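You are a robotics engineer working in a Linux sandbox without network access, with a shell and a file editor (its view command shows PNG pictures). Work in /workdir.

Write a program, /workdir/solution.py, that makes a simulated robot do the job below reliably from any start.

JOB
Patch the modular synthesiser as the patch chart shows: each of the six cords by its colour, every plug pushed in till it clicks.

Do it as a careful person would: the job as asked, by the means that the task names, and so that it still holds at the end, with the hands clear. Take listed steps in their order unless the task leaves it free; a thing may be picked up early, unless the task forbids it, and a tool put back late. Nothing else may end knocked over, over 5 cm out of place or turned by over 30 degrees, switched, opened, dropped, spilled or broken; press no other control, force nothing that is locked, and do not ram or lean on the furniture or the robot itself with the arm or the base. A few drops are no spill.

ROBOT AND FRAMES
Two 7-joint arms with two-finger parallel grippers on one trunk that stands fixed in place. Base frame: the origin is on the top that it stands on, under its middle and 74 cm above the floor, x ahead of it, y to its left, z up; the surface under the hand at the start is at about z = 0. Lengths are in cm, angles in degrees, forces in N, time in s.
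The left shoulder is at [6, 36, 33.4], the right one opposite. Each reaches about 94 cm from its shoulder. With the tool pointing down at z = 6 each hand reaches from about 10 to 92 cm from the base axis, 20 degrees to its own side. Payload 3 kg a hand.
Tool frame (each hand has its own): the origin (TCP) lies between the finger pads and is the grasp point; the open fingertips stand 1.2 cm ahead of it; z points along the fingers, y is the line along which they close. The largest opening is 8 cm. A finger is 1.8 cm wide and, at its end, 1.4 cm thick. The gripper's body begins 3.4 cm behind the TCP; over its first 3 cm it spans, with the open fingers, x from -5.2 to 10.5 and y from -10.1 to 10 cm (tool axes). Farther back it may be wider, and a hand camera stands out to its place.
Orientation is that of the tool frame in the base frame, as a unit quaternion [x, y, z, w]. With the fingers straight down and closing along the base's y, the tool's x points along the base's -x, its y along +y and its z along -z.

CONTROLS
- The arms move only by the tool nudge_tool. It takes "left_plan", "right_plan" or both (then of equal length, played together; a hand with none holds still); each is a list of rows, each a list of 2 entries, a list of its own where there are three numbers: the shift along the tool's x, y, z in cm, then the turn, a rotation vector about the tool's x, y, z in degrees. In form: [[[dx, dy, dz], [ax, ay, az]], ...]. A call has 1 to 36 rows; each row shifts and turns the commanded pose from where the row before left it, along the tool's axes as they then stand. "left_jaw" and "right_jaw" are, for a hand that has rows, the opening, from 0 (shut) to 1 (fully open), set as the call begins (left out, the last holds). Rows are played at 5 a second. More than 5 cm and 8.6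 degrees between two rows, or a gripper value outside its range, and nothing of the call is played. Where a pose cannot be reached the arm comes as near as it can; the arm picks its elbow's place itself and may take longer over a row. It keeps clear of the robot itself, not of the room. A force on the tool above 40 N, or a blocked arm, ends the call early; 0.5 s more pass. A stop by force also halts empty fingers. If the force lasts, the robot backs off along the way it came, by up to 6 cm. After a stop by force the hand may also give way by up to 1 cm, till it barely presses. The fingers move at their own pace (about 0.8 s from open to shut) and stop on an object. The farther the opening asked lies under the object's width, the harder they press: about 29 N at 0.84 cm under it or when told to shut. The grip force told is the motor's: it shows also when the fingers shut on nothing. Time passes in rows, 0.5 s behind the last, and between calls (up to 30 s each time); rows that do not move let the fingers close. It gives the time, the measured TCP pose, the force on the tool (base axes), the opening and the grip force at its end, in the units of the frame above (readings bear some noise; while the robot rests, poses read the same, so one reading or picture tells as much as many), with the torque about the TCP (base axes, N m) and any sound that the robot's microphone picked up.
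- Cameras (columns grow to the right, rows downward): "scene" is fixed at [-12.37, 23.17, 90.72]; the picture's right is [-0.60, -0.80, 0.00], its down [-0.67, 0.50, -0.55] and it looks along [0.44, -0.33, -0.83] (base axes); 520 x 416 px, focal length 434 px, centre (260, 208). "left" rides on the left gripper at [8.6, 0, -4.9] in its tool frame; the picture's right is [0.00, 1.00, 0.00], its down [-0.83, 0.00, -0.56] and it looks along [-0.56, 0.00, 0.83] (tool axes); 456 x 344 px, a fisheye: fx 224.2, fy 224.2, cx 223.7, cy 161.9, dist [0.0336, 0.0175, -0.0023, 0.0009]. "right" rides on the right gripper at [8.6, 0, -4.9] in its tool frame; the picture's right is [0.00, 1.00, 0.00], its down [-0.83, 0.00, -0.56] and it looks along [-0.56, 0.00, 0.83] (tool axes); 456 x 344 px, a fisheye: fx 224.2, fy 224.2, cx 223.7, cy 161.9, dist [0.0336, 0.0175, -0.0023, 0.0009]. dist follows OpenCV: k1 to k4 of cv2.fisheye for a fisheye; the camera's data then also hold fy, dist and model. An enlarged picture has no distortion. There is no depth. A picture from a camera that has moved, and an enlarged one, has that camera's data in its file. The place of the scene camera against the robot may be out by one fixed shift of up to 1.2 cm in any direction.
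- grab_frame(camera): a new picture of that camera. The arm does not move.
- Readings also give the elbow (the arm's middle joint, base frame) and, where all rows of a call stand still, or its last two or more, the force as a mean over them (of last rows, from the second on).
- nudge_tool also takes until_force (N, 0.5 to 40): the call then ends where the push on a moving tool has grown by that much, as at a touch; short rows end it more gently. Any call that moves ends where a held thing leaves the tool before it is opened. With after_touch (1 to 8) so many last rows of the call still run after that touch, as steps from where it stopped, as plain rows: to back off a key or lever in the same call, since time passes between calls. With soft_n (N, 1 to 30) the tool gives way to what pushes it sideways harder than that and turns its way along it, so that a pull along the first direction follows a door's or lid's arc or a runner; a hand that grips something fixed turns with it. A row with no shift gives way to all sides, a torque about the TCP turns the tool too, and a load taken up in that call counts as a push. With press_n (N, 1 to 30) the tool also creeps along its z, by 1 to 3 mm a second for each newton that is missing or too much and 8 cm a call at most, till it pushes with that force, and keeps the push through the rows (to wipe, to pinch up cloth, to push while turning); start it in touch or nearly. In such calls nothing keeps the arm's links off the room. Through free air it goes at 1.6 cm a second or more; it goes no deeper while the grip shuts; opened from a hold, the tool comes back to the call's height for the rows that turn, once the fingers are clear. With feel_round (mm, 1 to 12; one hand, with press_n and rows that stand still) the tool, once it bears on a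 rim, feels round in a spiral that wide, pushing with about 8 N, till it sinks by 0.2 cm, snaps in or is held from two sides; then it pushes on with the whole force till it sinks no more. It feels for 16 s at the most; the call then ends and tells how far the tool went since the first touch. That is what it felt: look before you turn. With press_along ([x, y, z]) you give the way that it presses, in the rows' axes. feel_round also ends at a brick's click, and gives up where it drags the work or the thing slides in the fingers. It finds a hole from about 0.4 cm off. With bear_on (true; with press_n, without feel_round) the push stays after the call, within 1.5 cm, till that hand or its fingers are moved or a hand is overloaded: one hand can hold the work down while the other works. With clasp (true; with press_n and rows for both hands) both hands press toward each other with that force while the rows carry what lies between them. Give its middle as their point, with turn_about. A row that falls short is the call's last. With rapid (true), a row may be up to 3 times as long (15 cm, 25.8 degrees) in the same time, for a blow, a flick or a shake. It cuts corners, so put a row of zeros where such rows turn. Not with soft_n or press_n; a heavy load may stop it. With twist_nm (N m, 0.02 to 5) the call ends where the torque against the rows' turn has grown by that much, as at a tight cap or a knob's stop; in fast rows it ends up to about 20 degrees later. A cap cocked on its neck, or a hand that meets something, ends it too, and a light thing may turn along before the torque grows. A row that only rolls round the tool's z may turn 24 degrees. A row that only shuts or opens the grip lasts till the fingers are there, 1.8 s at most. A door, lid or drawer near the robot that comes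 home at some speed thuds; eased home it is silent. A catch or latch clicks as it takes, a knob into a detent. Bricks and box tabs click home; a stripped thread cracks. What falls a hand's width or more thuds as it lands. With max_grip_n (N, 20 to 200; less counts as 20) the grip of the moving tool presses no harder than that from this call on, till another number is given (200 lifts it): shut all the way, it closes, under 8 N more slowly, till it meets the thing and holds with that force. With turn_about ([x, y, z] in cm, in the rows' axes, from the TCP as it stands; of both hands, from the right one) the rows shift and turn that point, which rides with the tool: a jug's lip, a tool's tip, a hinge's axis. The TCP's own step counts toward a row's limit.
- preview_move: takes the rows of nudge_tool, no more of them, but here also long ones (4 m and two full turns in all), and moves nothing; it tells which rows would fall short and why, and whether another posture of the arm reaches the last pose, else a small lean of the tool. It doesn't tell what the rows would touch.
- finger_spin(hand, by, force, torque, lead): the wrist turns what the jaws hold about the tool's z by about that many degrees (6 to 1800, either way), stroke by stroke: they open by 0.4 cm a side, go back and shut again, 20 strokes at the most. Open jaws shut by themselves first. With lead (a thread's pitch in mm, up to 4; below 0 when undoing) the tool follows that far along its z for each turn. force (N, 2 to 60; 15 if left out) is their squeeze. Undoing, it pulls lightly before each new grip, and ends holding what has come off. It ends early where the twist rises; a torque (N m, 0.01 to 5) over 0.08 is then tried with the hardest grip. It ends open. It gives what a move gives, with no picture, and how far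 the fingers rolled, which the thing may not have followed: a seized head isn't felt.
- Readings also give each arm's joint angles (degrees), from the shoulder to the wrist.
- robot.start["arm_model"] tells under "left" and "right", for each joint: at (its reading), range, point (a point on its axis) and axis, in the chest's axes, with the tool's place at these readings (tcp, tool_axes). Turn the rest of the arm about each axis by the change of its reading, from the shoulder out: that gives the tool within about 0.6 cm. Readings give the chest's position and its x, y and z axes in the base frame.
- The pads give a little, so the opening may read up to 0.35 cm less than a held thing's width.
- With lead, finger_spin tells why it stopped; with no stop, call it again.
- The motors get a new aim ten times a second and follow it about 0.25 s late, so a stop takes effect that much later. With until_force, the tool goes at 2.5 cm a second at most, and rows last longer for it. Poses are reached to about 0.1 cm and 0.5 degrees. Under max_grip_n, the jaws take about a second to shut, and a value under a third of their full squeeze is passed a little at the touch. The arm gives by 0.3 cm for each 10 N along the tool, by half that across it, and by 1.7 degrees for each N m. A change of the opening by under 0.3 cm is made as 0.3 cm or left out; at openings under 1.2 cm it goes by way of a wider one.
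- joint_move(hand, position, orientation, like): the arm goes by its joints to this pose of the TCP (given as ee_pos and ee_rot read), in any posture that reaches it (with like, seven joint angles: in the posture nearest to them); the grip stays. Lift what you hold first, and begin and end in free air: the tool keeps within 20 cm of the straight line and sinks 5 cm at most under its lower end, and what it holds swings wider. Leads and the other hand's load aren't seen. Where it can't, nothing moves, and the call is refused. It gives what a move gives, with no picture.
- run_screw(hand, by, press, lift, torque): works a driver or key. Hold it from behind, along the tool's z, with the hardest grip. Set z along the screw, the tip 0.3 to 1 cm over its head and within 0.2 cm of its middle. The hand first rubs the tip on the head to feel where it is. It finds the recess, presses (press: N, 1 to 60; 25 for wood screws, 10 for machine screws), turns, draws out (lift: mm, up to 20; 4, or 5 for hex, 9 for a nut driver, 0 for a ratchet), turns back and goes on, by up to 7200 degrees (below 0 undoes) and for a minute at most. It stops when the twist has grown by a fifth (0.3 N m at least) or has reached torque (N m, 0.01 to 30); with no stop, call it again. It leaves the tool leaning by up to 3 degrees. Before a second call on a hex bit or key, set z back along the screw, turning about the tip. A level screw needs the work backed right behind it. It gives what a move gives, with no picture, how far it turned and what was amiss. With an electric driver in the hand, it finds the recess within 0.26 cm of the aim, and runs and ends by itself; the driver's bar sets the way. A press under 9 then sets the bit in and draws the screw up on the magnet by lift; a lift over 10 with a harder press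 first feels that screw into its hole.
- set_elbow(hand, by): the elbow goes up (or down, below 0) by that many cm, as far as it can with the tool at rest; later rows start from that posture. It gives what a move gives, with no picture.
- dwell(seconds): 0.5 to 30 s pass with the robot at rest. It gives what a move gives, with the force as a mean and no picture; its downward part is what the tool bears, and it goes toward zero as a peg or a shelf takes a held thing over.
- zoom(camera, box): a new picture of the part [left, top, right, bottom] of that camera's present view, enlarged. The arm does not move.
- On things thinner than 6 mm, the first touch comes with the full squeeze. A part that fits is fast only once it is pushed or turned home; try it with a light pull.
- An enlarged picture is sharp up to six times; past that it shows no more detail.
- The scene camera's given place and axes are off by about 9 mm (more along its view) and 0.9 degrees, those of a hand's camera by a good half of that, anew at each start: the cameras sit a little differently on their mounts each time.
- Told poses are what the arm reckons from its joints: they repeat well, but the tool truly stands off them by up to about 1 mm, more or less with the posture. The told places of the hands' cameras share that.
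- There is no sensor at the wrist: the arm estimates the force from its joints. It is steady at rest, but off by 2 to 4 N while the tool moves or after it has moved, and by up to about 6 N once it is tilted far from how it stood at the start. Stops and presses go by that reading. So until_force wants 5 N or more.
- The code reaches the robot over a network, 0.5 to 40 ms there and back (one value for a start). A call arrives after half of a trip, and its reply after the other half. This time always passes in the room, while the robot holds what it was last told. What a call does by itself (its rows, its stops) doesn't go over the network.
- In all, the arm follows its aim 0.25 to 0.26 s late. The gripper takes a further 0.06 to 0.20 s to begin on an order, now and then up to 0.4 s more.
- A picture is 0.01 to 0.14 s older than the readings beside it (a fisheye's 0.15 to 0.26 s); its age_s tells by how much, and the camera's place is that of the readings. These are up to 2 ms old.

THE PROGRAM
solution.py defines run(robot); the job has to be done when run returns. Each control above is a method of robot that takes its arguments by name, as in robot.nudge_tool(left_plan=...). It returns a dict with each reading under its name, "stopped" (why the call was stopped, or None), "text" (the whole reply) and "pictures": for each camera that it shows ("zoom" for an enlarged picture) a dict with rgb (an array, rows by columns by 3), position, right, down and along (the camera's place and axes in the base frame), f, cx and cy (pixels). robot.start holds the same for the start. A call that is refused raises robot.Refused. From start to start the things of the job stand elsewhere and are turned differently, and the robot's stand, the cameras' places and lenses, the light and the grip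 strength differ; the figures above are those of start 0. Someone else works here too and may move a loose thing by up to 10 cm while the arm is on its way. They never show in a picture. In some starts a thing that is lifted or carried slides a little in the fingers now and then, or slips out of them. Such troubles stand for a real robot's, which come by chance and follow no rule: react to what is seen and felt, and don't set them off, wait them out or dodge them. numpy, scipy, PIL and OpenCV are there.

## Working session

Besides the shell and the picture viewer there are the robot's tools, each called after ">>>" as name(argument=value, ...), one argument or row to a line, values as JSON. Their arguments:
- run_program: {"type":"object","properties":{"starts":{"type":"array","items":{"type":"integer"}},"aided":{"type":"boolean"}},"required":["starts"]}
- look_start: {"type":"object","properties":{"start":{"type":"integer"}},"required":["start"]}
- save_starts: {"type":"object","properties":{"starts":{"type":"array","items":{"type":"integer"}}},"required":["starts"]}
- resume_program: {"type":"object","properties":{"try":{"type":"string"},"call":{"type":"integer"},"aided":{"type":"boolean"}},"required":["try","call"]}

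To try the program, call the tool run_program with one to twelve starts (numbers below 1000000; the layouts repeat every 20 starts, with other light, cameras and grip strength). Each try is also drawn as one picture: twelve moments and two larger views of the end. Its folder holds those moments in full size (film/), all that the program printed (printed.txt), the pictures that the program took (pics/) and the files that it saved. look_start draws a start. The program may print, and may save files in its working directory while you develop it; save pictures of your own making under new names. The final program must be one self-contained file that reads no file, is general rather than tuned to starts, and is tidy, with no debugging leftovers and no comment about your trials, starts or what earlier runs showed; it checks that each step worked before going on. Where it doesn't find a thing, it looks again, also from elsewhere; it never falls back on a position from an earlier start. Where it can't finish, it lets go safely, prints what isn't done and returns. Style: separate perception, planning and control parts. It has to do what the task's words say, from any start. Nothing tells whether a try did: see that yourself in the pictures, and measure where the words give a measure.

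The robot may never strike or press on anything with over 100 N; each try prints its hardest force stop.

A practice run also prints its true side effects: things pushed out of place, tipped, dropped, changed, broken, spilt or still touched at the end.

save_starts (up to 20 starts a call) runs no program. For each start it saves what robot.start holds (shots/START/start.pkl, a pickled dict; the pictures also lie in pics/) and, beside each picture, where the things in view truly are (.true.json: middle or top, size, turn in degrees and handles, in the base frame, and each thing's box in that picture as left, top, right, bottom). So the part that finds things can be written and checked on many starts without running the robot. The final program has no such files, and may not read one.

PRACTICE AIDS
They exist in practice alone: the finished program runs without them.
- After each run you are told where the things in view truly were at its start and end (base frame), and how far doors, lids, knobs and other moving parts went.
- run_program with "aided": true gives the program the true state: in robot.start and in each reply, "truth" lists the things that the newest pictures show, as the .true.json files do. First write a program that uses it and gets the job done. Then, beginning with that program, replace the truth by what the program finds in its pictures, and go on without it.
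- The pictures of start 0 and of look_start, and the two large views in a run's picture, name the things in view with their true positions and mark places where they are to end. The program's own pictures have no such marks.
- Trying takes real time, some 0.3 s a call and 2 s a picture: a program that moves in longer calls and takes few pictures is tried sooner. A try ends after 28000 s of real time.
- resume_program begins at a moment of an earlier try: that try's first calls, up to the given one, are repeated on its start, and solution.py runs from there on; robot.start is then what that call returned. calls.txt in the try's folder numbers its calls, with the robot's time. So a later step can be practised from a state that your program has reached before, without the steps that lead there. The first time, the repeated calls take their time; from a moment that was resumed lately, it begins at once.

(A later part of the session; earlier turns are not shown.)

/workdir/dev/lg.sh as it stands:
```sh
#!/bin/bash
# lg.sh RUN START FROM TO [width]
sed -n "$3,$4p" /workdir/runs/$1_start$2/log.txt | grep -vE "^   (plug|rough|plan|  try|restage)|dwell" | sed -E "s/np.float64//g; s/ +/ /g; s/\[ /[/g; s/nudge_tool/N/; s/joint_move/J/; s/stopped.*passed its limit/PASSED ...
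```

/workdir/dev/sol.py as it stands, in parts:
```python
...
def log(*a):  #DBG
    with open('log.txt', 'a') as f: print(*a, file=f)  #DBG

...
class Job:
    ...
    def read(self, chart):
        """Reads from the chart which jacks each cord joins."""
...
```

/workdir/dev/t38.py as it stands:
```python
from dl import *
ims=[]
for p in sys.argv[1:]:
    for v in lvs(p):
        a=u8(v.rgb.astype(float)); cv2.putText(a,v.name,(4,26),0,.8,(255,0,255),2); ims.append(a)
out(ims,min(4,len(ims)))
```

```bash
cd /workdir; sed -n 255,664p dev/src/30_plan.py
```

```text
            return [goal]
        share = self.rng.uniform(0, 1, (500, 1))
        share[:160] = share[:160].round()
        blends = start + share * (goal - start)
        places = arm.forward(blends)[0]
        places[:, :3, 3] = origin(tools[0]) + share * (origin(tools[1]) - origin(tools[0]))
        places[:, :3, 3] += (self.rng.normal(0, 10, (500, 3)) + [0, 0, 8]) * self.rng.uniform(0.2, 1.6, (500, 1))
        vias, reached = arm.solve(places, blends, 12)
        vias = np.concatenate([vias[reached], blends + self.rng.normal(0, 20, blends.shape)])
        vias = vias[arm.margin(vias) > 7]
        nodes = np.concatenate([ends, vias[allowed(vias)][:260]]) if len(vias) else ends
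        weights = length(nodes[:, None] - nodes) + 40
        checked = set()
        for _ in range(900):
            distances, previous = dijkstra(weights, indices=0, return_predecessors=True)
            if np.isinf(distances[1]):
                break
            path = [1]
            while path[0]:
                path.insert(0, previous[path[0]])
            for a, b in zip(path, path[1:]):
                if (a, b) not in checked and not passable(nodes[a], nodes[b]):
                    weights[a, b] = weights[b, a] = np.inf
                    break
                checked.add((a, b))
            else:
                return list(nodes[path[1:]])
        return None

    def in_sight(self, eyes, points, joints):
        """Whether nothing known stands between eyes and points; `joints` holds the arms that may."""
        eyes, points = np.broadcast_arrays(eyes, points)
        span = length(points - eyes)[..., None, None]
        samples = points[..., None, :] + (eyes - points)[..., None, :] * (np.geomspace(2.5 / 60, 0.9, 14)[:, None])
        clear = (self.world.distance(samples, ("table", "unseen", "fence")) > 0).all(-1)
        way = (points - eyes)[..., None, :] / span
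        for hand, posture in joints.items():
            centres, radii = self.arms[hand].spheres(posture[None], 8)
            offset = centres[0] - eyes[..., None, :]
            along = (offset * way).sum(-1)
            hit = (along > 0) & (along < span[..., 0]) & (length(offset) > radii)
            clear &= ~(hit & ((offset ** 2).sum(-1) - along ** 2 < radii ** 2)).any(-1)
        return clear

    def viewpoint(self, hand, mount, target, distance, direction, spread, postures):
        """A posture from which the hand's camera sees a target from about that distance and direction."""
        direction = unit(np.asarray(direction, float))
        offsets = unit(direction + self.rng.normal(0, np.radians(spread) / 1.5, (90, 3)))
        eyes = target + offsets * distance
        poses = [frame(eyes, -offsets, self.rng.normal(size=eyes.shape)) @ turn("x", -AIM_ABOVE) @ inverse(mount)]
        joints, costs = self.stage(hand, poses, 8, postures[hand], postures, tries=2)
        costs += 2 * (np.degrees(length(offsets - direction)) / spread) ** 2
        costs[~self.in_sight(eyes, target, {OTHER[hand]: postures[OTHER[hand]]})] = np.inf
        costs[self.clearance(hand, joints[0], 8, postures) < 2.5] = np.inf
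        return Chain(hand, poses, joints, costs)


# Where the tools stand in the frame of the plug that they hold: the giver upright or, at a cost, leaning a little;
# the taker lengthwise; and the taker when it lets a plug fall flat.
GIVE = frame((0.8, 0, 0.1), (-1, 0, 0), (0, 0, 1))
GIVES = ((GIVE, 0.0), (shift(-0.15, 0, -0.8) @ turn("y", -10) @ shift(0.4, 0, 0.8) @ GIVE, 1.0),
         (shift(-0.42, 0, -0.7) @ turn("y", 8) @ shift(0.4, 0, 0.8) @ GIVE, 1.0))
TAKE = shift(z=-2.2)
SLANTING = shift(z=PIN_LENGTH) @ turn("y", -50) @ shift(z=-PIN_LENGTH) @ TAKE
TAIL = np.array([0, 0, -BARREL_LENGTH - SLEEVE_LENGTH])
PICK_OPENING, TAKE_OPENING, LOOSE_OPENING = 2.5, 4.5, 1.9
ROLL, TAKING_WRIST = 42.0, 40.0
FINGERTIP, FINGER_HALF_WIDTH = 1.2, 0.9
HOVER, AIM_HEIGHT, OVER_PLUGS, OUT_OF_LOOPS, FULL_DROP, HANGING = 7.0, 2.4, 16.0, 26.0, 35.0, 43.0
SLACK = 14.0
# Costs up to which a step is easy, and up to which it is still worth a try.
EASY, UTMOST = 4.0, 12.0

# `thing` is a lying plug or piece of cord, `hold` the tool's pose in its frame, `part` what the fingers close on,
# `opening` how wide they come down, and `drop` how far the cord will hang from them.
Grasp = namedtuple("Grasp", "thing hold part opening drop", defaults=("barrel", PICK_OPENING, FULL_DROP))
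Transfer = namedtuple("Transfer", "cost grasp pick offer take jack insertion landing")
# What bears on one cord: what is seen of it, its open jacks and where its seated end is; all seated plugs;
# points on the other cords, on those of them that are plugged in and on all lying plugs; where it has gone wrong
# with this cord; and how the arms stand.
Scene = namedtuple("Scene", "seen jacks anchor seated litter loops blobs failures postures")


def lifted(pose, height):
    """The same pose at another height."""
    return shift(z=height - pose[..., 2, 3]) @ pose


def levelled(plug, grasp):
    """A plug's pose as if it lay flat on the table, turned about the place where it is to be grasped."""
    along = min(carry(grasp.hold, (0, 0, 0.8))[2], -0.4)
    return frame(carry(plug, (0, 0, along)), plug[:3, 2] * [1, 1, 0], UP) @ shift(z=-along)


def slackened(poses, anchor):
    """The same poses, drawn level towards an anchor till a cord between them is sure to be slack."""
    offset = (anchor - origin(poses)) * [1, 1, 0]
    return at(unit(offset) * np.maximum(length(offset) - SLACK, 0)[..., None]) @ poses


def between(first, second, share):
    """A pose on the straight way from one pose to another."""
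    change = inverse(first) @ second
    return first @ at(origin(change) * share) @ spin(rotation_vector(change) * share)


def nearest(points, others):
    """For each point, how far it is on the table to the nearest of the others."""
    return cKDTree(others[:, :2]).query(points[..., :2])[0] if len(others) else np.full(points.shape[:-1], 99.0)


def squared_up(grip):
    """A plug's pose in the tool frame once the flat pads have closed on it."""
    return frame(origin(grip) * [1, 0, 1], grip[:3, 2] * [1, 0, 1], grip[:3, 0] * [1, 0, 1])


def loose_grasps(thing, part, middle=0.0, drop=FULL_DROP):
    """Pairs of a grasp and its cost: from both ends, leaning, and skew so that the jaws turn the thing as they close."""
    radius, depth = (CORD_RADIUS, CORD_RADIUS) if part == "cord" else (BARREL_RADIUS, BARREL_RADIUS - 0.15)
    way, skew, lean = grid((0, 180), (0, -30, 30, -55, 55), (0, -12, 16, 30, 42))
    corner = shift(FINGER_HALF_WIDTH * np.sign(lean), 0, -FINGERTIP)
    holds = shift(-depth, 0, middle) @ turn("x", way + skew) @ turn("y", lean - 90) @ corner
    openings = 1 + 2 * (radius + FINGER_HALF_WIDTH * abs(np.sin(np.radians(skew)))) / np.cos(np.radians(skew))
    return [(Grasp(thing, hold, part, max(opening, PICK_OPENING), drop), cost)
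            for hold, opening, cost in zip(holds, openings, squared(abs(lean), 26) + abs(skew) / 25)]


def crowding(tools, scene, openings=PICK_OPENING, on_cord=False):
    """For each tool pose, the cost of setting the open hand down among other things, or where a grasp has failed before."""
    openings, on_cord = np.reshape(openings, (-1, 1)), np.reshape(on_cord, (-1, 1))
    side, x, y = grid((-1, 1), (-0.5, 0.5), (0.35, 1.05))
    tips = origin(tools[:, None] @ shift(x, side * (y + openings / 2), FINGERTIP)).reshape(-1, 2, 4, 3)
    blobs, litter, own = (nearest(tips, points).min(-1) for points in (scene.blobs, scene.litter, origin(scene.seen.marks)))
    costs = (squared(0.95 - blobs, 0.12) + squared(1.7 - litter, 1.2) + on_cord * squared(0.85 - own, 0.2)).sum(1)
    body = carry(tools, [(0, y, -4) for y in range(-8, 9, 4)] + [(8, 0, -4)])
    costs += squared(5 - nearest(body, scene.loops).min(-1), 3.5)
    return np.minimum(costs, 10) + sum(4.0 * (length(origin(tools) - place) < 1.2) for place in scene.failures)


def ways_up(start, anchor):
    """Poses above a start at which a held cord hangs free, or else is slack towards its anchor; and their costs."""
    if anchor is None:
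        x, y, z = grid((0, 10, 20, -8), (0, -12, 12, -24, 24), (HANGING, HANGING - 12))
        return shift(x, y) @ lifted(start, z), np.hypot(x, y) / 20 + (HANGING - z) / 6
    share, z = grid((0.2, 0.4, 0.6), (24, 18))
    return at((anchor - origin(start)) * [1, 1, 0] * share[:, None]) @ lifted(start, z), share + (24 - z) / 8


def letting_down(over, end, drop=FULL_DROP):
    """The poses by which a hand lets a hanging cord touch down where it stands over it, and pays it out towards an end."""
    touch = lifted(over, drop + 1)
    return [lifted(over, HANGING), touch, between(touch, end, 0.5)]


def leash(start, anchor, slack=25.0):
    """A rule for the tool poses of a carrying hand: the cord hangs clear, or stays slack towards its anchor."""
    if anchor is None:
        return lambda tools: tools[:, 2, 3] > min(start[2], HANGING) - 5
    most = max(slack, length(start - anchor) + 1)
    return lambda tools: (length(origin(tools) - anchor) < most) & (tools[:, 2, 3] > OVER_PLUGS - 2)


def leash_to_jack(start, anchor, landing):
    """The same for the way from the handover to the jack."""
    return leash(start, anchor) if landing is None else leash(start, origin(landing), CORD_LENGTH + 1)


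class Planner:
    """Works out how a plug gets from the table through both hands into its jack."""

    def __init__(self, motion, panel):
        self.motion, self.world, self.panel = motion, motion.world, panel

    def mouth(self, jack):
        return carry(self.panel, JACKS[jack])

    def anchor(self, jack):
        """Where the cord leaves a plug that sits in the jack."""
        return self.mouth(jack) - TAIL

    def joined(self, first, end, second, rule):
        """Whether there is a way from a step of one chain to the start of the next."""
        return self.motion.route(first.hand, first.joints[end], second.joints[0], 2, PARKED, rule) is not None

    def pick(self, hand, grasp, scene, extra=0.0):
        """Down by way of a sidelong look to a grasp and up again, till the cord hangs free or else towards its anchor."""
        tool = grasp.thing @ grasp.hold
        tops, price = (np.repeat(values, 2, 0) for values in ways_up(tool, scene.anchor))
        hover = tool @ shift(z=-HOVER)
        look = hover @ turn("z", np.resize((-ROLL, ROLL), len(tops)))
        poses = [lifted(look, OVER_PLUGS), look, tool, hover] + [between(hover, tops, share) for share in (1 / 3, 2 / 3, 1)]
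        price = price + extra + crowding(tool[None], scene, grasp.opening, grasp.part == "cord")
        return self.motion.best(hand, poses, price, grasp.opening, scene.postures[hand], ("table",))

    def hoisting(self, hand, start, now):
        """Up from where a hand stands, in the posture it has, till the cord that it holds hangs free."""
        tops, price = ways_up(start, None)
        poses = [between(start, tops, share) for share in (0.1, 0.4, 0.7, 1)]
        joints, costs = self.motion.stage(hand, poses, PICK_OPENING, now, PARKED, tries=1, swivel=now[2])
        return Chain(hand, poses, joints, np.where(np.abs(joints[0] - now).max(1) < 40, costs + price, np.inf))

    def insertion(self, hand, jack, cord_way, seated, anchor=None, astride=False):
        """Down into a jack, with the side where the cord leaves the fingers turned about the given way and not so far
        from its anchor that it would be taut; or with the fingers astride a cord that runs that way."""
        tools = self.panel @ at(JACKS[jack]) @ turn("z", np.arange(0, 360, 10)) @ DOWNWARD @ TAKE
        tops, off = lifted(tools, OVER_PLUGS), angle_between(-tools[:, :3, 0], cord_way)
        price = squared(75 - abs(off - 90), 20) if astride else squared(off - 25, 75)
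        for other in set(seated) - {jack}:
            x, y, _ = carry(inverse(tools), self.mouth(other)).T
            price += 1.5 * ((x > 0) & (x < 6) & (abs(y) < 1.6)) + squared(4.2 - np.hypot(2 * x, y), 0.8)
        poses = [tops, shift(z=AIM_HEIGHT) @ tools, tools]
        if anchor is not None:
            away = angle_between(-tools[:, :3, 0], (anchor - self.mouth(jack)) * [1, 1, 0])
            price += squared(length(origin(tops) - anchor) + 11 * (away / 180) ** 2 - 25, 1.5)
            poses.insert(0, slackened(tops, anchor))
        wrist = None if astride else TAKING_WRIST
        return self.motion.best(hand, poses, price, LOOSE_OPENING, None, ("synth", f"plug {jack}"), wrist)

    def pickers(self, jacks, seated, anchor, limit):
        """The hands whose partner can put a plug into one of the jacks, within a limit if either can, and at what cost."""
        costs = {OTHER[hand]: min(self.insertion(hand, jack, self.panel[:3, 0], seated, anchor).cost for jack in jacks)
                 for hand in HANDS}
        return {hand: cost for hand, cost in costs.items() if cost < max(limit, min(costs.values()) + 1)}

    def handover(self, pick, hold, insertion, anchor, landing):
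        """The giver's chain (lay the cord, offer, draw back) and the taker's (look twice, line up, take, roll both ways)."""
        motion, giver, taker, count = self.motion, pick.hand, insertion.hand, 300
        if landing is None:
            places = anchor + motion.rng.uniform([-11, -12, 12], [7, 12, 17], (count, 3))
            price = squared(length(places - anchor) - 16, 3)
        else:
            places = carry(landing, motion.rng.uniform([20, -6, -22], [26, 6, -13], (count, 3)))
            price = squared(length(places - origin(landing)) - 27, 3)
        outward = np.sign(motion.arms[giver].shoulder[1]) * 90
        azimuth, tilt, roll = motion.rng.uniform([outward - 90, 52, -25], [outward + 90, 88, 25], (count, 3)).T
        level = at(places) @ turn("z", azimuth) @ turn("y", 180 - tilt) @ turn("z", 180)
        give, take = level @ turn("z", roll) @ hold, level @ TAKE
        offers = [give, give @ shift(3, 0, -8)]
        wait = take @ shift(3, 0, -6)
        takes = [wait @ turn("z", -ROLL), wait @ turn("z", ROLL), take @ shift(z=-3), take,
                 take @ turn("z", -ROLL), take @ turn("z", ROLL)]
        if landing is not None:
            offers[:0] = letting_down(at(origin(landing) - carry(level, (0, 0, -7))) @ give, give)
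        now = pick.joints[-1]
        offer_joints, costs = motion.stage(giver, offers, 3, now, tries=2, wrist=now[6] if landing is None else None)
        costs += price + squared(abs(roll), 30)
        kept = np.argsort(costs)[:100]
        offers, takes = [poses[kept] for poses in offers], [poses[kept] for poses in takes]
        take_joints, take_costs = motion.stage(taker, takes, TAKE_OPENING, insertion.joints[0], tries=2)
        offer_joints, costs = offer_joints[:, kept], costs[kept] + take_costs
        for offer, take in ((-2, 0), (-2, 1), (-2, 3), (-1, 4), (-1, 5)):
            gaps = sphere_gaps(motion.arms[giver].spheres(offer_joints[offer], 3),
                               motion.arms[taker].spheres(take_joints[take], 3))
            gaps[:, :HAND_SPHERES, :HAND_SPHERES] = np.inf
            costs += np.where(gaps.min((1, 2)) < 1.5, np.inf, squared(5 - gaps.min((1, 2)), 3))
        for hand, chain in ((giver, offer_joints), (taker, take_joints)):
            for joints in chain:
                costs[motion.clearance(hand, joints, 3, PARKED) < 1] = np.inf
        for _ in range(4):
            offer, take = Chain(giver, offers, offer_joints, costs), Chain(taker, takes, take_joints, costs)
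            if np.isinf(offer.cost) or (
                    self.joined(pick, -1, offer, leash(origin(pick.poses[-1]), anchor))
                    and self.joined(take, 3, insertion, leash_to_jack(origin(take.poses[3]), anchor, landing))):
                return offer, take
            log('     no route')  #DBG
            costs[offer.choice] = np.inf
        offer.cost = np.inf
        return offer, take

    def relaying(self, offer, miss):
        """The giver's chain again, with the cord let down elsewhere to make up for where its end came to lie."""
        share = np.array([0.8, 0.55, 0.3])
        poses = letting_down(at(-share[:, None] * miss * [1, 1, 0]) @ offer.poses[0], offer.poses[-2]) + list(offer.poses[-2:])
        chain = self.motion.best(offer.hand, poses, 3 * (0.8 - share) * length(miss), 3, offer.joints[0])
        return chain if np.isfinite(chain.cost) else offer

    def resting(self, plugs, pickers, scene, scatter):
        """For places where a plug might lie, give or take a scatter, how hard it would be to pick up."""
        room = self.world.distance(carry(plugs, [(0, 0, -4), (0, 0, 0), (0, 0, 4)]), ("table",)).min(1)
        costs, free = np.where(room > 3, squared(5 + scatter - room, 3), np.inf), room > 3
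        costs += squared(4 + scatter - nearest(origin(plugs), scene.litter), 2.6)
        costs += squared(11 - nearest(origin(plugs), scene.loops), 5)
        costs += sum(2.0 * (length(origin(plugs) - place) < 5) for place in scene.failures)
        others = scene.blobs[nearest(scene.blobs, origin(scene.seen.blobs)) > 0]
        for side, back in ((0, 0), (1.2, 0.8), (-1.2, 0.8), (0, 1.8)):
            places = plugs[free] @ shift(0, side * scatter, -back * scatter) @ turn("x", -8 * side * scatter)
            least = np.full(len(places), 8.0)
            for hand in pickers:
                for hold, price in GIVES:
                    hard = least > price + 0.5
                    tools = places[hard] @ hold
                    poses = [tools, lifted(tools @ shift(z=-HOVER), OVER_PLUGS)]
                    picks = self.motion.stage(hand, poses, PICK_OPENING, None, PARKED, ("table",), 1)[1]
                    least[hard] = np.minimum(least[hard], picks + price)
            costs[free] += 0.4 * least + 0.15 * crowding(places @ GIVE, scene._replace(blobs=others))
        return costs

    def will_do(self, end, plan, scene, leeway):
        """Whether a cord's loose end, where it has come to lie, will be about as easy to take as the plan had it."""
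        pickers = self.pickers(set(scene.jacks) - {plan.jack}, scene.seated, self.anchor(plan.jack), EASY)
        found, planned = self.resting(np.array([end, plan.landing]), pickers, scene, 1)
        reach = length((origin(end) - self.mouth(plan.jack))[:2])
        log('   will do?', round(found, 1), round(planned, 1), 'reach', round(reach, 1))  #DBG
        return found + squared(reach - 29, 1.5) < max(planned, 1) + 3 + leeway

    def short(self, landing):
        """The miss to assume for a loose end that is not to be seen: it has caught on the case."""
        x, y, z = carry(inverse(self.panel), origin(landing))
        return 5 * unit(carry(self.panel, (*np.clip((x, y), np.negative(CASE_HALF), CASE_HALF), z)) - origin(landing))

    def landings(self, scene, limit):
        """Triples of cost, first jack and a place where the cord's other plug may wait; the best first."""
        options = []
        for first, second in (scene.jacks, scene.jacks[::-1]):
            angle, reach = grid(np.arange(0, 360, 10), (18.0, 21.0, 24.0, 27.0))
            plugs = at(self.mouth(first) * [1, 1, 0]) @ turn("z", angle) @ shift(reach, 0, BARREL_RADIUS) @ LYING
            pickers = self.pickers([second], scene.seated, self.anchor(first), limit)
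            costs = self.resting(plugs, pickers, scene, 3) + squared(reach - 24, 3)
            options += [(cost + min(pickers.values()), first, plug) for cost, plug in zip(costs, plugs) if pickers and cost < 18]
        return sorted(options, key=lambda option: option[0])

    def transfer(self, scene, limit):
        """The best way to get one of the lying plugs into one of the open jacks; None if there is none."""
        plans, landings = [], None
        grasps = [(Grasp(plug, hold), price) for plug in scene.seen.plugs for hold, price in GIVES]
        for giver in self.pickers(scene.jacks, scene.seated, scene.anchor, limit) if grasps else ():
            pick, grasp = min(((self.pick(giver, grasp, scene, price), grasp) for grasp, price in grasps),
                              key=lambda pair: pair[0].cost)
            log('   plan', giver, 'pick', round(pick.cost, 1), 'crowd', crowding((grasp.thing @ grasp.hold)[None], scene)[0].round(1), 'lean', rotation_vector(inverse(GIVE) @ grasp.hold)[1].round(), 'limit', limit)  #DBG
            if pick.cost > limit:
                continue
            if landings is None:
                landings = self.landings(scene, limit) if scene.anchor is None else [(0, scene.jacks[0], None)] * 3
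            tried = 0
            for cost, jack, landing in landings:
                if tried == 8 or any(plan.cost < cost + pick.cost + 4 for plan in plans):
                    break
                cord_way = self.panel[:3, 0] if landing is None else landing[:3, 2]
                insertion = self.insertion(OTHER[giver], jack, cord_way, scene.seated, scene.anchor)
                if np.isfinite(insertion.cost):
                    offer, take = self.handover(pick, grasp.hold, insertion, scene.anchor, landing)
                    log('     try', jack, 'landing', round(cost, 1), '' if landing is None else origin(landing)[:2], 'insertion', round(insertion.cost, 1), 'handover', round(offer.cost, 1), origin(take.poses[3]), take.poses[3][:3, 2])  #DBG
                    tried, cost = tried + 1, cost + pick.cost + insertion.cost + offer.cost
                    plans.append(Transfer(cost, grasp, pick, offer, take, jack, insertion, landing))
        return min((plan for plan in plans if np.isfinite(plan.cost)), key=lambda plan: plan.cost, default=None)

    def staging(self, hand, grasp, now, scene, limit, kept=120):
        """A chain that lays a held cord out at one of so many places where its plug is easiest to take."""
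        rng, count = self.motion.rng, 700
        if scene.anchor is None:
            x, y, way = rng.uniform([8, -70, 0], [52, 70, 360], (count, 3)).T
            plugs = shift(x, y, BARREL_RADIUS) @ turn("z", way) @ LYING
            cord = carry(plugs, np.linspace((0, 0, -4), (0, 0, -24), 9))
            room = self.world.distance(cord, ("table",)).min(1)
            price = squared(7.5 - room, 3) if grasp.part == "cord" else squared(6 - room, 4)
            price += squared(3 - nearest(cord, scene.litter).min(1), 2.5)
            plugs, price = plugs[room > 1], price[room > 1]
        else:
            angle, reach, way = rng.uniform([0, 14, -50], [360, 26, 50], (count // 2, 3)).T
            plugs = at(scene.anchor * [1, 1, 0]) @ turn("z", angle) @ shift(reach, 0, BARREL_RADIUS) @ turn("z", way) @ LYING
            price = squared(abs(way), 50)
        pickers = self.pickers(scene.jacks, scene.seated, scene.anchor, limit)
        price = price + self.resting(plugs, pickers, scene, 3 if grasp.part == "cord" else 1)
        plugs, price = plugs[np.argsort(price)[:kept]], np.sort(price)[:kept]
        if grasp.part == "cord":
            # The two ends hang from either side of the fingers; laid down crosswise, they come to lie apart.
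            plugs, price = np.repeat(plugs, 2, 0), np.repeat(price, 2)
            hold = turn("x", np.resize((90, -90), len(plugs)) + rng.uniform(-30, 30, len(plugs))) @ shift(x=1.5) @ GIVE
            over, down = plugs @ hold, plugs @ shift(z=-0.8 * grasp.drop) @ hold
        else:
            hold = inverse(squared_up(inverse(grasp.hold)))
            over, down = plugs @ shift(z=-22) @ hold, plugs @ hold
        low, top = shift(z=4) @ down, lifted(down, OVER_PLUGS)
        poses = letting_down(over, low, grasp.drop) if scene.anchor is None else [slackened(top, scene.anchor), top]
        wrist = None if scene.anchor is None else now[6]
        return self.motion.best(hand, poses + [low, down], price, PICK_OPENING, now, ("table",), wrist)

    def restaging(self, scene, limit):
        """A grasp on a plug or the cord, its pick and a better way to lay it out; None if there is none."""
        options = [(grasp, price + extra) for plug in scene.seen.plugs
                   for part, middle, extra in (("barrel", -1.0, 0), ("barrel", -2.0, 0), ("sleeve", -3.75, 0.8))
                   for grasp, price in loose_grasps(plug, part, middle)]
        for piece in scene.seen.pieces if scene.anchor is None else ():
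            ends = origin(scene.seen.blobs) - origin(piece) if len(scene.seen.blobs) else 9 * piece[None, :3, 2]
            end = ends[length(ends).argmin()]
            midway = length(end) / 15 + 3 * (1 - abs(unit(end) @ piece[:3, 2]))
            options += [(grasp, price + 1.5 + midway)
                        for grasp, price in loose_grasps(piece, "cord", drop=max(FULL_DROP + 1 - length(end), 20))]
        if not options:
            return None
        grasps, price = zip(*options)
        tools = np.array([grasp.thing @ grasp.hold for grasp in grasps])
        price = price + crowding(tools, scene, [grasp.opening for grasp in grasps], [grasp.part == "cord" for grasp in grasps])
        poses = [tools @ shift(z=-HOVER), tools]
        efforts = [[self.motion.stage(hand, poses, PICK_OPENING, None, PARKED, ("table",), 2, swivel)[1] + cost
                    for swivel, cost in SWIVELS] for hand in HANDS]
        costs = (price + np.min(efforts, 1)).ravel()
        tried = dict.fromkeys(HANDS, 0)
        for k in np.argsort(costs)[:min(40, np.isfinite(costs).sum())]:
            hand, grasp = HANDS[k // len(grasps)], grasps[k % len(grasps)]
            if tried[hand] == 4:
                continue
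            pick = self.pick(hand, grasp, scene)
            if pick.cost < limit:
                tried[hand] += 1
                staging = self.staging(hand, grasp, pick.joints[-1], scene, limit)
                log('   restage', hand, grasp.part + str(round(np.degrees(np.arcsin(abs(grasp.hold[2, 1]))))), round(grasp.drop), origin(grasp.thing)[:2], pick.poses[2][:3, 2], 'costs', round(costs[k], 1), round(pick.cost, 1), round(staging.cost, 1), origin(staging.poses[0])[:2], origin(staging.poses[-1])[:2], limit)  #DBG
                if staging.cost < limit + 4 and self.joined(pick, -1, staging, leash(origin(pick.poses[-1]), scene.anchor)):
                    return grasp, pick, staging
        return None
```

```bash
cd /workdir; for s in 147 137 136; do echo "== $s"; grep -nE "TUG|MISHAP|RESULT|UNPLUG|CHECK|passed its limit" runs/032_start$s/log.txt | grep -n -B2 -A1 TUG | cut -c1-130 | sed -E 's/^[0-9]+[-:]//; s/ +/ /g' | head -34; done
```

```text
== 147
261:MISHAP Getting clear the left hand fell short (stopped in row 9 (left hand): the force on the tool changed by as much as was
267:MISHAP Getting clear the left hand fell short (stopped in row 9 (left hand): the force on the tool changed by as much as was
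273: TUG left [ 47.45 -27.08 21.17] [-4.4 2.4 -1.6] 0 0
275: TUG left [ 46.86 -27.02 22.37] [-5.1 3.2 -2.6] -7 0
278: TUG left [ 44.36 -25.94 25.28] [-1.6 1.2 -2.9] 0 8
281: TUG left [ 41.27 -33.24 24.03] [-2.4 4.4 -3.2] 0 -16
284: TUG left [ 46.28 -18.35 24.51] [-2.8 1. -0.9] 7 8
287:MISHAP Getting clear a cord holds the left hand back 462.9
--
1869:MISHAP The purple cord the fingers closed on something else 3051.9
1983: RESULT purple ENVELOPE OUT left True 3222.8
1985: TUG left [28.37 -3.48 15.17] [ 1. -1.6 -4.6] 0 0
1987: TUG left [28.45 -3.44 15.62] [ 0.3 -1.5 -0.2] -7 0
1990: TUG left [34.94 -2.51 15.84] [-1.7 -6.8 -2.7] 0 8
1993: TUG left [34.15 -0.7 15.24] [-3. -4.6 -3.4] 0 -16
1996: TUG left [ 36.18 -16.37 17.29] [-1.4 0.3 -3.5] 7 8
1999:MISHAP The purple cord a cord holds the left hand back 3257.1
--
2015:CHECK {'FILTER SWEEP': 0.0, 'FILTER OUT': 0.0, 'AMPLIFIER INPUT': 0.0, 'OSCILLATOR PITCH': 0.0, 'KEYS PITCH': 0.0, 'KEYS G
2032: t=3307.1 nudge_tool left p [ 31.95 -15.63 10.02] F [0.4 1.9 1.7] w 0.27 q [ 56 26 7 121 -5 34 -83] stopped in row
2035: TUG left [ 31.79 -15.69 21.46] [-0.9 -0.6 -4.6] 0 0
2037: TUG left [ 31.79 -15.73 21.65] [-0.8 -2.7 -7.1] -7 0
2240:MISHAP The green cord it does not lie where it did 3760.4
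--
2333:MISHAP The green cord the fingers closed on something else 3859.0
2381:UNPLUG green FILTER SWEEP
2395: TUG left [ 41.82 -15.38 41.97] [-1.1 0.6 -4.9] 0 0
2502:MISHAP The green cord its loose end does not come to lie well 4214.1
== 137
1080: RESULT purple AMPLIFIER LEVEL left True 1523.5
1157: RESULT purple ENVELOPE OUT left True 1633.7
1159: TUG left [ 28.42 -13.41 12.63] [-2.7 -1.2 -5.5] 0 0
1161: TUG left [ 28.34 -13.39 12.85] [-2.4 0.2 -8.8] -7 0
1164: TUG left [ 32.07 -14.07 11.38] [-4.7 -1.8 -5.5] 0 8
1166: TUG left [ 31.58 -13.99 11.99] [-4.3 -0.8 -5.8] 0 -16
1168: TUG left [ 31.19 -13.83 12.25] [-4.4 -1.5 -7.9] 7 8
1170:MISHAP The purple cord a cord holds the left hand back 1646.5
1174: TUG left [ 30.18 -13.64 12.92] [-4.8 -2.4 -8.4] 0 0
1176: TUG left [ 29.97 -13.57 13.1 ] [ -5.1 -2.8 -10.6] -7 0
1179: TUG left [ 32.32 -13.85 11.34] [-3.2 -1.1 -5.2] 0 8
1181: TUG left [ 31.76 -13.78 11.93] [-4.5 -1.2 -6.2] 0 -16
1183: TUG left [ 31.26 -13.71 12.32] [-4.9 -3.2 -5.8] 7 8
1185:MISHAP Getting clear a cord holds the left hand back 1661.0
1189: TUG left [ 30.07 -13.47 13.14] [-4.4 -2.1 -9.6] 0 0
1191: TUG left [ 29.76 -13.37 13.29] [ -4.4 -2.3 -11.1] -7 0
1194: TUG left [ 32.2 -13.7 11.56] [-7. 0.7 -4.7] 0 8
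1196: TUG left [ 31.77 -13.6 11.99] [-4.5 -2.1 -5.9] 0 -16
1198: TUG left [ 31.27 -13.53 12.42] [-5.5 -2.1 -7. ] 7 8
1200:MISHAP Getting clear a cord holds the left hand back 1674.4
1204: TUG left [ 30.21 -13.41 13.19] [ -4.4 -0.8 -10.9] 0 0
1206: TUG left [ 29.85 -13.27 13.35] [ -5. -2.9 -11.8] -7 0
1209: TUG left [ 32.1 -13.6 11.72] [-5.1 -0.9 -5.3] 0 8
1211: TUG left [ 31.58 -13.42 12.24] [-4.6 -2. -5.9] 0 -16
1213: TUG left [ 31.19 -13.36 12.61] [-4.8 -2.3 -8.2] 7 8
1216:MISHAP Getting clear a cord holds the left hand back 1691.5
1220: TUG left [ 29.18 -10.43 12.7 ] [-3. -2.2 -6.9] 0 0
1222: TUG left [ 29.14 -10.41 12.82] [-3.8 -2.3 -8.1] -7 0
1225: TUG left [ 31.31 -10.9 11.54] [-4.1 -1.8 -4.9] 0 8
1227: TUG left [ 30.86 -10.89 12.05] [-4.3 -2.4 -6.3] 0 -16
1229: TUG left [ 30.35 -10.84 12.55] [-4.4 -3. -7.2] 7 8
1232:MISHAP Getting clear a cord holds the left hand back 1707.8
== 136
1030: RESULT blue OSCILLATOR TRIANGLE left True 1527.6
1113: RESULT blue FILTER INPUT left True 1646.0
1115: TUG left [ 28.63 -27.19 13.83] [-1.3 0.1 -2.3] 0 0
1117: TUG left [ 28.62 -27.13 14.16] [-3.1 0.9 -6.8] -7 0
1120: TUG left [ 32.32 -27.92 13.52] [-4.4 0.1 -1.4] 0 8
1242: RESULT purple AMPLIFIER LEVEL left True 1859.4
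```

```bash
cd /workdir; dev/lg.sh 032 137 1150 1160 150; dev/lg.sh 032 137 1232 1242 150;  echo; dev/lg.sh 032 147 1976 2036 170; cd dev; python3 - <<'E'
import re
for s,n in ((137,1232),(147,1999)):
    L=open(f'/workdir/runs/032_start{s}/log.txt').read().split('\n')
    print([re.search(r'shot (\S+)',l).group(1) for l in L[n-90:n+45] if 'shot ' in l])
E
ls ../runs/032_start137/film | head -20; grep -n "" ../runs/032_start137/calls.txt | awk 'NR>=740 && NR<=742'
```

```text
 t=1625.9 N left p [28.42 -13.55 7.16] F [-1.2 -1.6 16.1] w 1.1 q [68 26 -3 128 5 28 52] 
 t=1627.8 N left p [28.42 -13.56 7.16] F [-0.7 -1. 4.7] w 1.1 q [69 26 -3 127 5 28 52] 
 t=1629.2 N left p [28.42 -13.56 7.18] F [-0.4 -1.4 2.4] w 1.9 q [69 26 -3 127 5 28 52] 
 t=1630.5 N left p [28.48 -13.51 9.04] F [0.3 -0.9 -0.7] w 1.9 q [69 23 -4 128 3 29 53] 
 t=1632.2 N left p [28.48 -13.51 9.05] F [0.5 -0.5 -0.6] w 0.62 q [70 23 -4 128 3 29 53] 
 GAUGE left False 0.15 0.62
 t=1633.7 N left p [28.48 -13.51 9.05] F [0.2 -0.6 -0.9] w 1.92 q [70 23 -4 128 3 29 53] 
 RESULT purple ENVELOPE OUT left True 1633.7
 t=1636.3 N left p [28.42 -13.41 12.63] F [-2.7 -1.2 -5.5] w 1.92 q [69 18 -4 129 3 34 53] stopped in row 5 (left hand): the force on the tool changed
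 TUG left [28.42 -13.41 12.63] [-2.7 -1.2 -5.5] 0 0
 t=1637.6 N left p [28.34 -13.39 12.85] F [-2.4 0.2 -8.8] w 1.92 q [69 18 -3 129 2 34 54] stopped in row 2 (left hand): the force on the tool changed 
MISHAP Getting clear a cord holds the left hand back 1707.8
real 3476.60
 t=1709.3 J left p [26.53 -10.92 29.29] F [-0.6 -0.9 0. ] w 2.52 q [64 0 4 123 -5 65 78] ['heard: pop, thud']
 shot v154_check_left
 t=1713.2 J left p [25.7 -9.74 29.38] F [0.5 -2.3 -0.7] w 2.52 q [63 -5 5 130 -6 57 91] 
 shot v155_check_left
 t=1717.5 J left p [26.57 -17.75 27.73] F [-1.6 -0.6 0.2] w 2.52 q [64 1 5 134 18 23 57] 
 shot v156_check_left
 t=1722.4 J left p [38.54 -10.71 33.43] F [0.3 -1.3 1.3] w 2.52 q [56 -5 -2 130 13 36 48] 
 t=1725.7 J left p [32.45 43.08 62.6 ] F [0.2 -0.7 -0.3] w 2.52 q [-15 -45 0 115 0 105 0] 
 t=1727.9 J right p [30.7 -26.36 29.24] F [-1.8 -2.1 2.9] w 2.96 q [38 -49 -15 164 -14 72 -8] 

 t=3214.6 N left p [28.65 -3.56 7.24] F [-1.3 0.6 15.7] w 1.13 q [55 16 5 143 13 24 58] ['stops so far: 2, the hardest at 56 N']
 t=3216.5 N left p [28.65 -3.56 7.24] F [1.4 2.1 6.4] w 1.13 q [55 16 5 143 12 24 58] ['stops so far: 2, the hardest at 56 N']
 t=3218.2 N left p [28.65 -3.57 7.25] F [0.3 1.1 1.8] w 1.92 q [55 16 4 143 12 24 58] ['stops so far: 2, the hardest at 56 N']
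 t=3219.5 N left p [28.41 -3.44 8.92] F [0.2 0. -0.5] w 1.92 q [61 13 -1 146 1 22 70] ['stops so far: 2, the hardest at 56 N']
 t=3221.3 N left p [28.44 -3.5 9.11] F [-1. -1.6 3. ] w 0.66 q [61 12 -1 146 1 22 70] ['stops so far: 2, the hardest at 56 N']
 GAUGE left False 0.21 0.66
 t=3222.8 N left p [28.47 -3.41 8.91] F [-0.8 -0.2 0.5] w 1.85 q [61 13 -1 146 1 22 69] ['stops so far: 2, the hardest at 56 N']
 RESULT purple ENVELOPE OUT left True 3222.8
 t=3226.4 N left p [28.37 -3.48 15.17] F [1. -1.6 -4.6] w 1.88 q [61 3 0 146 0 32 70] stopped in row 8 (left hand): the force on the tool changed by as much as was asked;
 TUG left [28.37 -3.48 15.17] [1. -1.6 -4.6] 0 0
 t=3227.6 N left p [28.45 -3.44 15.62] F [0.3 -1.5 -0.2] w 1.9 q [61 2 0 146 0 32 70] stopped in row 2 (left hand): the force on the tool changed by as much as was asked;
 TUG left [28.45 -3.44 15.62] [0.3 -1.5 -0.2] -7 0
 t=3231.8 N left p [35.28 -2.23 13.54] F [-1.4 -2.7 -0.5] w 1.9 q [55 9 -3 141 1 31 62] ['stops so far: 2, the hardest at 56 N']
 t=3233.7 N left p [34.94 -2.51 15.84] F [-1.7 -6.8 -2.7] w 1.96 q [55 6 -2 140 0 35 62] stopped in row 4 (left hand): the force on the tool changed by as much as was ask
 TUG left [34.94 -2.51 15.84] [-1.7 -6.8 -2.7] 0 8
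 t=3236.4 N left p [34.57 -0.51 13.93] F [-1.6 -4.7 -1.8] w 1.96 q [54 6 -2 144 0 31 61] stopped in row 6 (left hand): the force on the tool changed by as much as was ask
 t=3238.0 N left p [34.15 -0.7 15.24] F [-3. -4.6 -3.4] w 1.97 q [54 4 -2 144 0 33 61] stopped in row 3 (left hand): the force on the tool changed by as much as was asked
 TUG left [34.15 -0.7 15.24] [-3. -4.6 -3.4] 0 -16
 t=3245.7 N left p [36.67 -16.36 13.4 ] F [0.5 1.9 0.6] w 1.86 q [58 26 1 114 -1 41 69] ['stops so far: 2, the hardest at 56 N']
 t=3248.4 N left p [36.18 -16.37 17.29] F [-1.4 0.3 -3.5] w 1.86 q [58 22 2 114 -1 46 68] stopped in row 6 (left hand): the force on the tool changed by as much as was as
 TUG left [36.18 -16.37 17.29] [-1.4 0.3 -3.5] 7 8
 t=3254.1 N left p [28.24 -9.37 15.38] F [2.3 0.8 0.2] w 1.86 q [60 10 4 135 -1 36 72] ['stops so far: 2, the hardest at 56 N']
 t=3257.1 N left p [28.21 -9.33 20.06] F [1.4 1.9 -4.4] w 1.88 q [60 4 4 134 0 43 72] stopped in row 7 (left hand): the force on the tool changed by as much as was asked;
MISHAP The purple cord a cord holds the left hand back 3257.1
 t=3259.3 N left p [28.22 -9.31 19.9 ] F [0.2 0.6 -1.3] w 2.37 q [60 4 4 134 0 42 72] ['stops so far: 2, the hardest at 56 N']
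 t=3260.4 N right p [32.35 -28.94 62.63] F [0.2 1.6 -1.3] w 2.98 q [14 -45 0 115 0 105 0] ['stops so far: 2, the hardest at 56 N']
real 6334.61
 t=3261.5 J left p [27.77 -7.84 20.35] F [0.9 -18.7 -19.9] w 2.56 q [59 2 4 137 -1 43 67] PASSED at 57 N 
 POSTURE wanted [58 -27 1 151 -4 56 48]
MISHAP Looking at the patch the left arm was PASSED at 57 N 
 t=3262.7 J left p [26.9 -7.8 20.56] F [3.8 -8.1 -17.3] w 1.95 q [60 3 6 133 -5 51 67] stopped (left hand): the held thing left the tool; the commanded pose is now the me
 POSTURE wanted [68 3 3 121 -13 79 69]
MISHAP Looking at the patch the left arm was stopped (stopped (left hand): the held thing left the tool; the commanded pose is now the measured one) 3262.7
 t=3263.8 J left p [26.73 -8.39 20.71] F [4.3 -1.5 -17.3] w 2.04 q [60 2 6 136 -4 44 61] PASSED at 48 N 
 POSTURE wanted [65 -9 2 139 -1 38 45]
MISHAP Looking at the patch the left arm was PASSED at 48 N 
 t=3264.9 J left p [26.44 -8.72 20.69] F [5.9 -0.6 -17.6] w 2.09 q [60 0 6 139 -4 39 68] PASSED at 49 N 
 POSTURE wanted [65 -11 4 143 1 30 89]
MISHAP Looking at the patch the left arm was PASSED at 49 N 
CHECK {'FILTER SWEEP': 0.0, 'FILTER OUT': 0.0, 'AMPLIFIER INPUT': 0.0, 'OSCILLATOR PITCH': 0.0, 'KEYS PITCH': 0.0, 'KEYS GATE': 0.0, 'ENVELOPE GATE': 0.0, 'OSCILLATOR TRI
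 t=3269.3 J left p [32.33 -15.43 15.94] F [1. -1. -0.3] w 2.39 q [60 19 4 121 -2 40 -86] ['stops so far: 5, the hardest at 57 N']
 t=3270.2 N left p [32.29 -15.31 11.74] F [1.2 0.3 1.3] w 2.39 q [59 23 4 122 -2 35 -86] ['stops so far: 5, the hardest at 57 N']
 shot v241_aim_left
 holes [-0.01, -0.00, 0.00] {'WOBBLE SINE': 0.0}
 t=3272.7 N left p [32.24 -15.48 9.77] F [0.2 1.6 2.9] w 2.41 q [59 26 4 121 -3 33 -84] ['stops so far: 5, the hardest at 57 N']
 t=3274.1 N left p [32.22 -15.49 9.74] F [0.2 0.1 2.3] w 0.5 q [59 26 4 121 -3 33 -85] ['stops so far: 5, the hardest at 57 N']
 t=3276.0 N left p [32.25 -15.54 9.76] F [-0.2 0.2 12.6] w 0.49 q [59 26 4 121 -3 32 -84] ['stops so far: 5, the hardest at 57 N']
 t=3277.9 N left p [32.24 -15.58 9.75] F [0.1 2.1 20.6] w 0.49 q [59 26 4 121 -3 32 -85] ['stops so far: 5, the hardest at 57 N']
 t=3279.9 N left p [32.2 -15.55 9.74] F [0.5 1.2 23.9] w 0.49 q [59 26 4 122 -3 32 -84] ['stops so far: 5, the hardest at 57 N']
 t=3281.8 N left p [32.15 -15.56 9.65] F [0.1 2.2 27.9] w 0.5 q [59 26 4 122 -3 32 -84] ['stops so far: 5, the hardest at 57 N']
 t=3298.6 N left p [32.06 -15.66 9.74] F [3.2 2.4 8.5] w 0.46 q [56 26 7 121 -5 33 -84] ['the left tool went since the first touch: [-0.09, -0.1, 0.08]', 'stops so far: 5
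 push False [3.2 2.4 8.5] [-0.22 -0.26 0.83]
 t=3300.5 N left p [31.99 -15.59 9.75] F [3.5 1.2 2.6] w 0.46 q [56 26 6 121 -5 33 -83] ['stops so far: 5, the hardest at 57 N']
 t=3301.8 N left p [31.91 -15.55 9.54] F [1.3 1.9 0.6] w 1.86 q [56 26 7 121 -5 33 -83] ['stops so far: 5, the hardest at 57 N']
 t=3303.4 N left p [31.94 -15.57 9.78] F [0.7 3.4 5.8] w 0.59 q [56 26 7 121 -5 33 -83] ['stops so far: 5, the hardest at 57 N']
 t=3305.3 N left p [31.99 -15.66 9.84] F [1.5 3.4 17.4] w 0.46 q [56 26 7 121 -5 33 -83] ['stops so far: 5, the hardest at 57 N']
 t=3307.1 N left p [31.95 -15.63 10.02] F [0.4 1.9 1.7] w 0.27 q [56 26 7 121 -5 34 -83] PASSED at 96 N 
 t=3308.4 N left p [31.95 -15.63 10.03] F [1.7 0.8 0.9] w 1.86 q [56 26 7 121 -5 34 -83] ['stops so far: 6, the hardest at 96 N']
 t=3314.1 N left p [31.79 -15.69 21.46] F [-0.9 -0.6 -4.6] w 1.82 q [54 14 10 119 -3 48 -84] stopped in row 13 (left hand): the force on the tool changed by as much as wa
 TUG left [31.79 -15.69 21.46] [-0.9 -0.6 -4.6] 0 0
 t=3315.4 N left p [31.79 -15.73 21.65] F [-0.8 -2.7 -7.1] w 1.82 q [54 13 10 119 -3 48 -84] stopped in row 2 (left hand): the force on the tool changed by as much as was
['v154_check_left', 'v155_check_left', 'v156_check_left', 'v157_check_right', 'v158_aim_left', 'v159_aim_left']
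['v232_pick_right', 'v233_pick_right', 'v234_offer_left', 'v235_offer_left', 'v236_offer_right', 'v237_held_right', 'v238_held_right', 'v239_held_left', 'v240_aim_left', 'v241_aim_left', 'v242_aim_left']
00_0s.png
01_51s.png
02_116s.png
03_201s.png
04_313s.png
05_495s.png
06_684s.png
07_936s.png
08_1160s.png
09_1440s.png
10_1684s.png
11_2035s.png
740:740 1381.2 s joint_move
741:741 1384.7 s dwell
742:742 1392.2 s nudge_tool
```

```bash
cd /workdir; python3 - <<'E'
import cv2,numpy as np,glob
a=cv2.imread('runs/032_start137/film/10_1684s.png'); print(a.shape)
print(sorted(glob.glob('runs/032_start147/film/*')))
cv2.imwrite('tmp/b.png',cv2.resize(a,None,fx=1200/a.shape[1],fy=1200/a.shape[1],interpolation=cv2.INTER_CUBIC))
E
cd dev; python3 t38.py '032_start137/v153*' '032_start137/v154*' '032_start147/v240*' '032_start147/v241*' '032_start147/v242*' $(grep -B60 -m1 TUG ../runs/032_start136/log.txt | grep -o "v[0-9]*_aim" | tail -1 | sed 's#^#032_start136/#; s#$#*#')
```

```text
(400, 640, 3)
['runs/032_start147/film/00_0s.png', 'runs/032_start147/film/01_92s.png', 'runs/032_start147/film/02_228s.png', 'runs/032_start147/film/03_561s.png', 'runs/032_start147/film/04_978s.png', 'runs/032_start147/film/05_1356s.png', 'runs/032_start147/film/06_1860s.png', 'runs/032_start147/film/07_2540s.png', 'runs/032_start147/film/08_3299s.png', 'runs/032_start147/film/09_4058s.png', 'runs/032_start147/film/10_4743s.png', 'runs/032_start147/film/11_5412s.png']
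```

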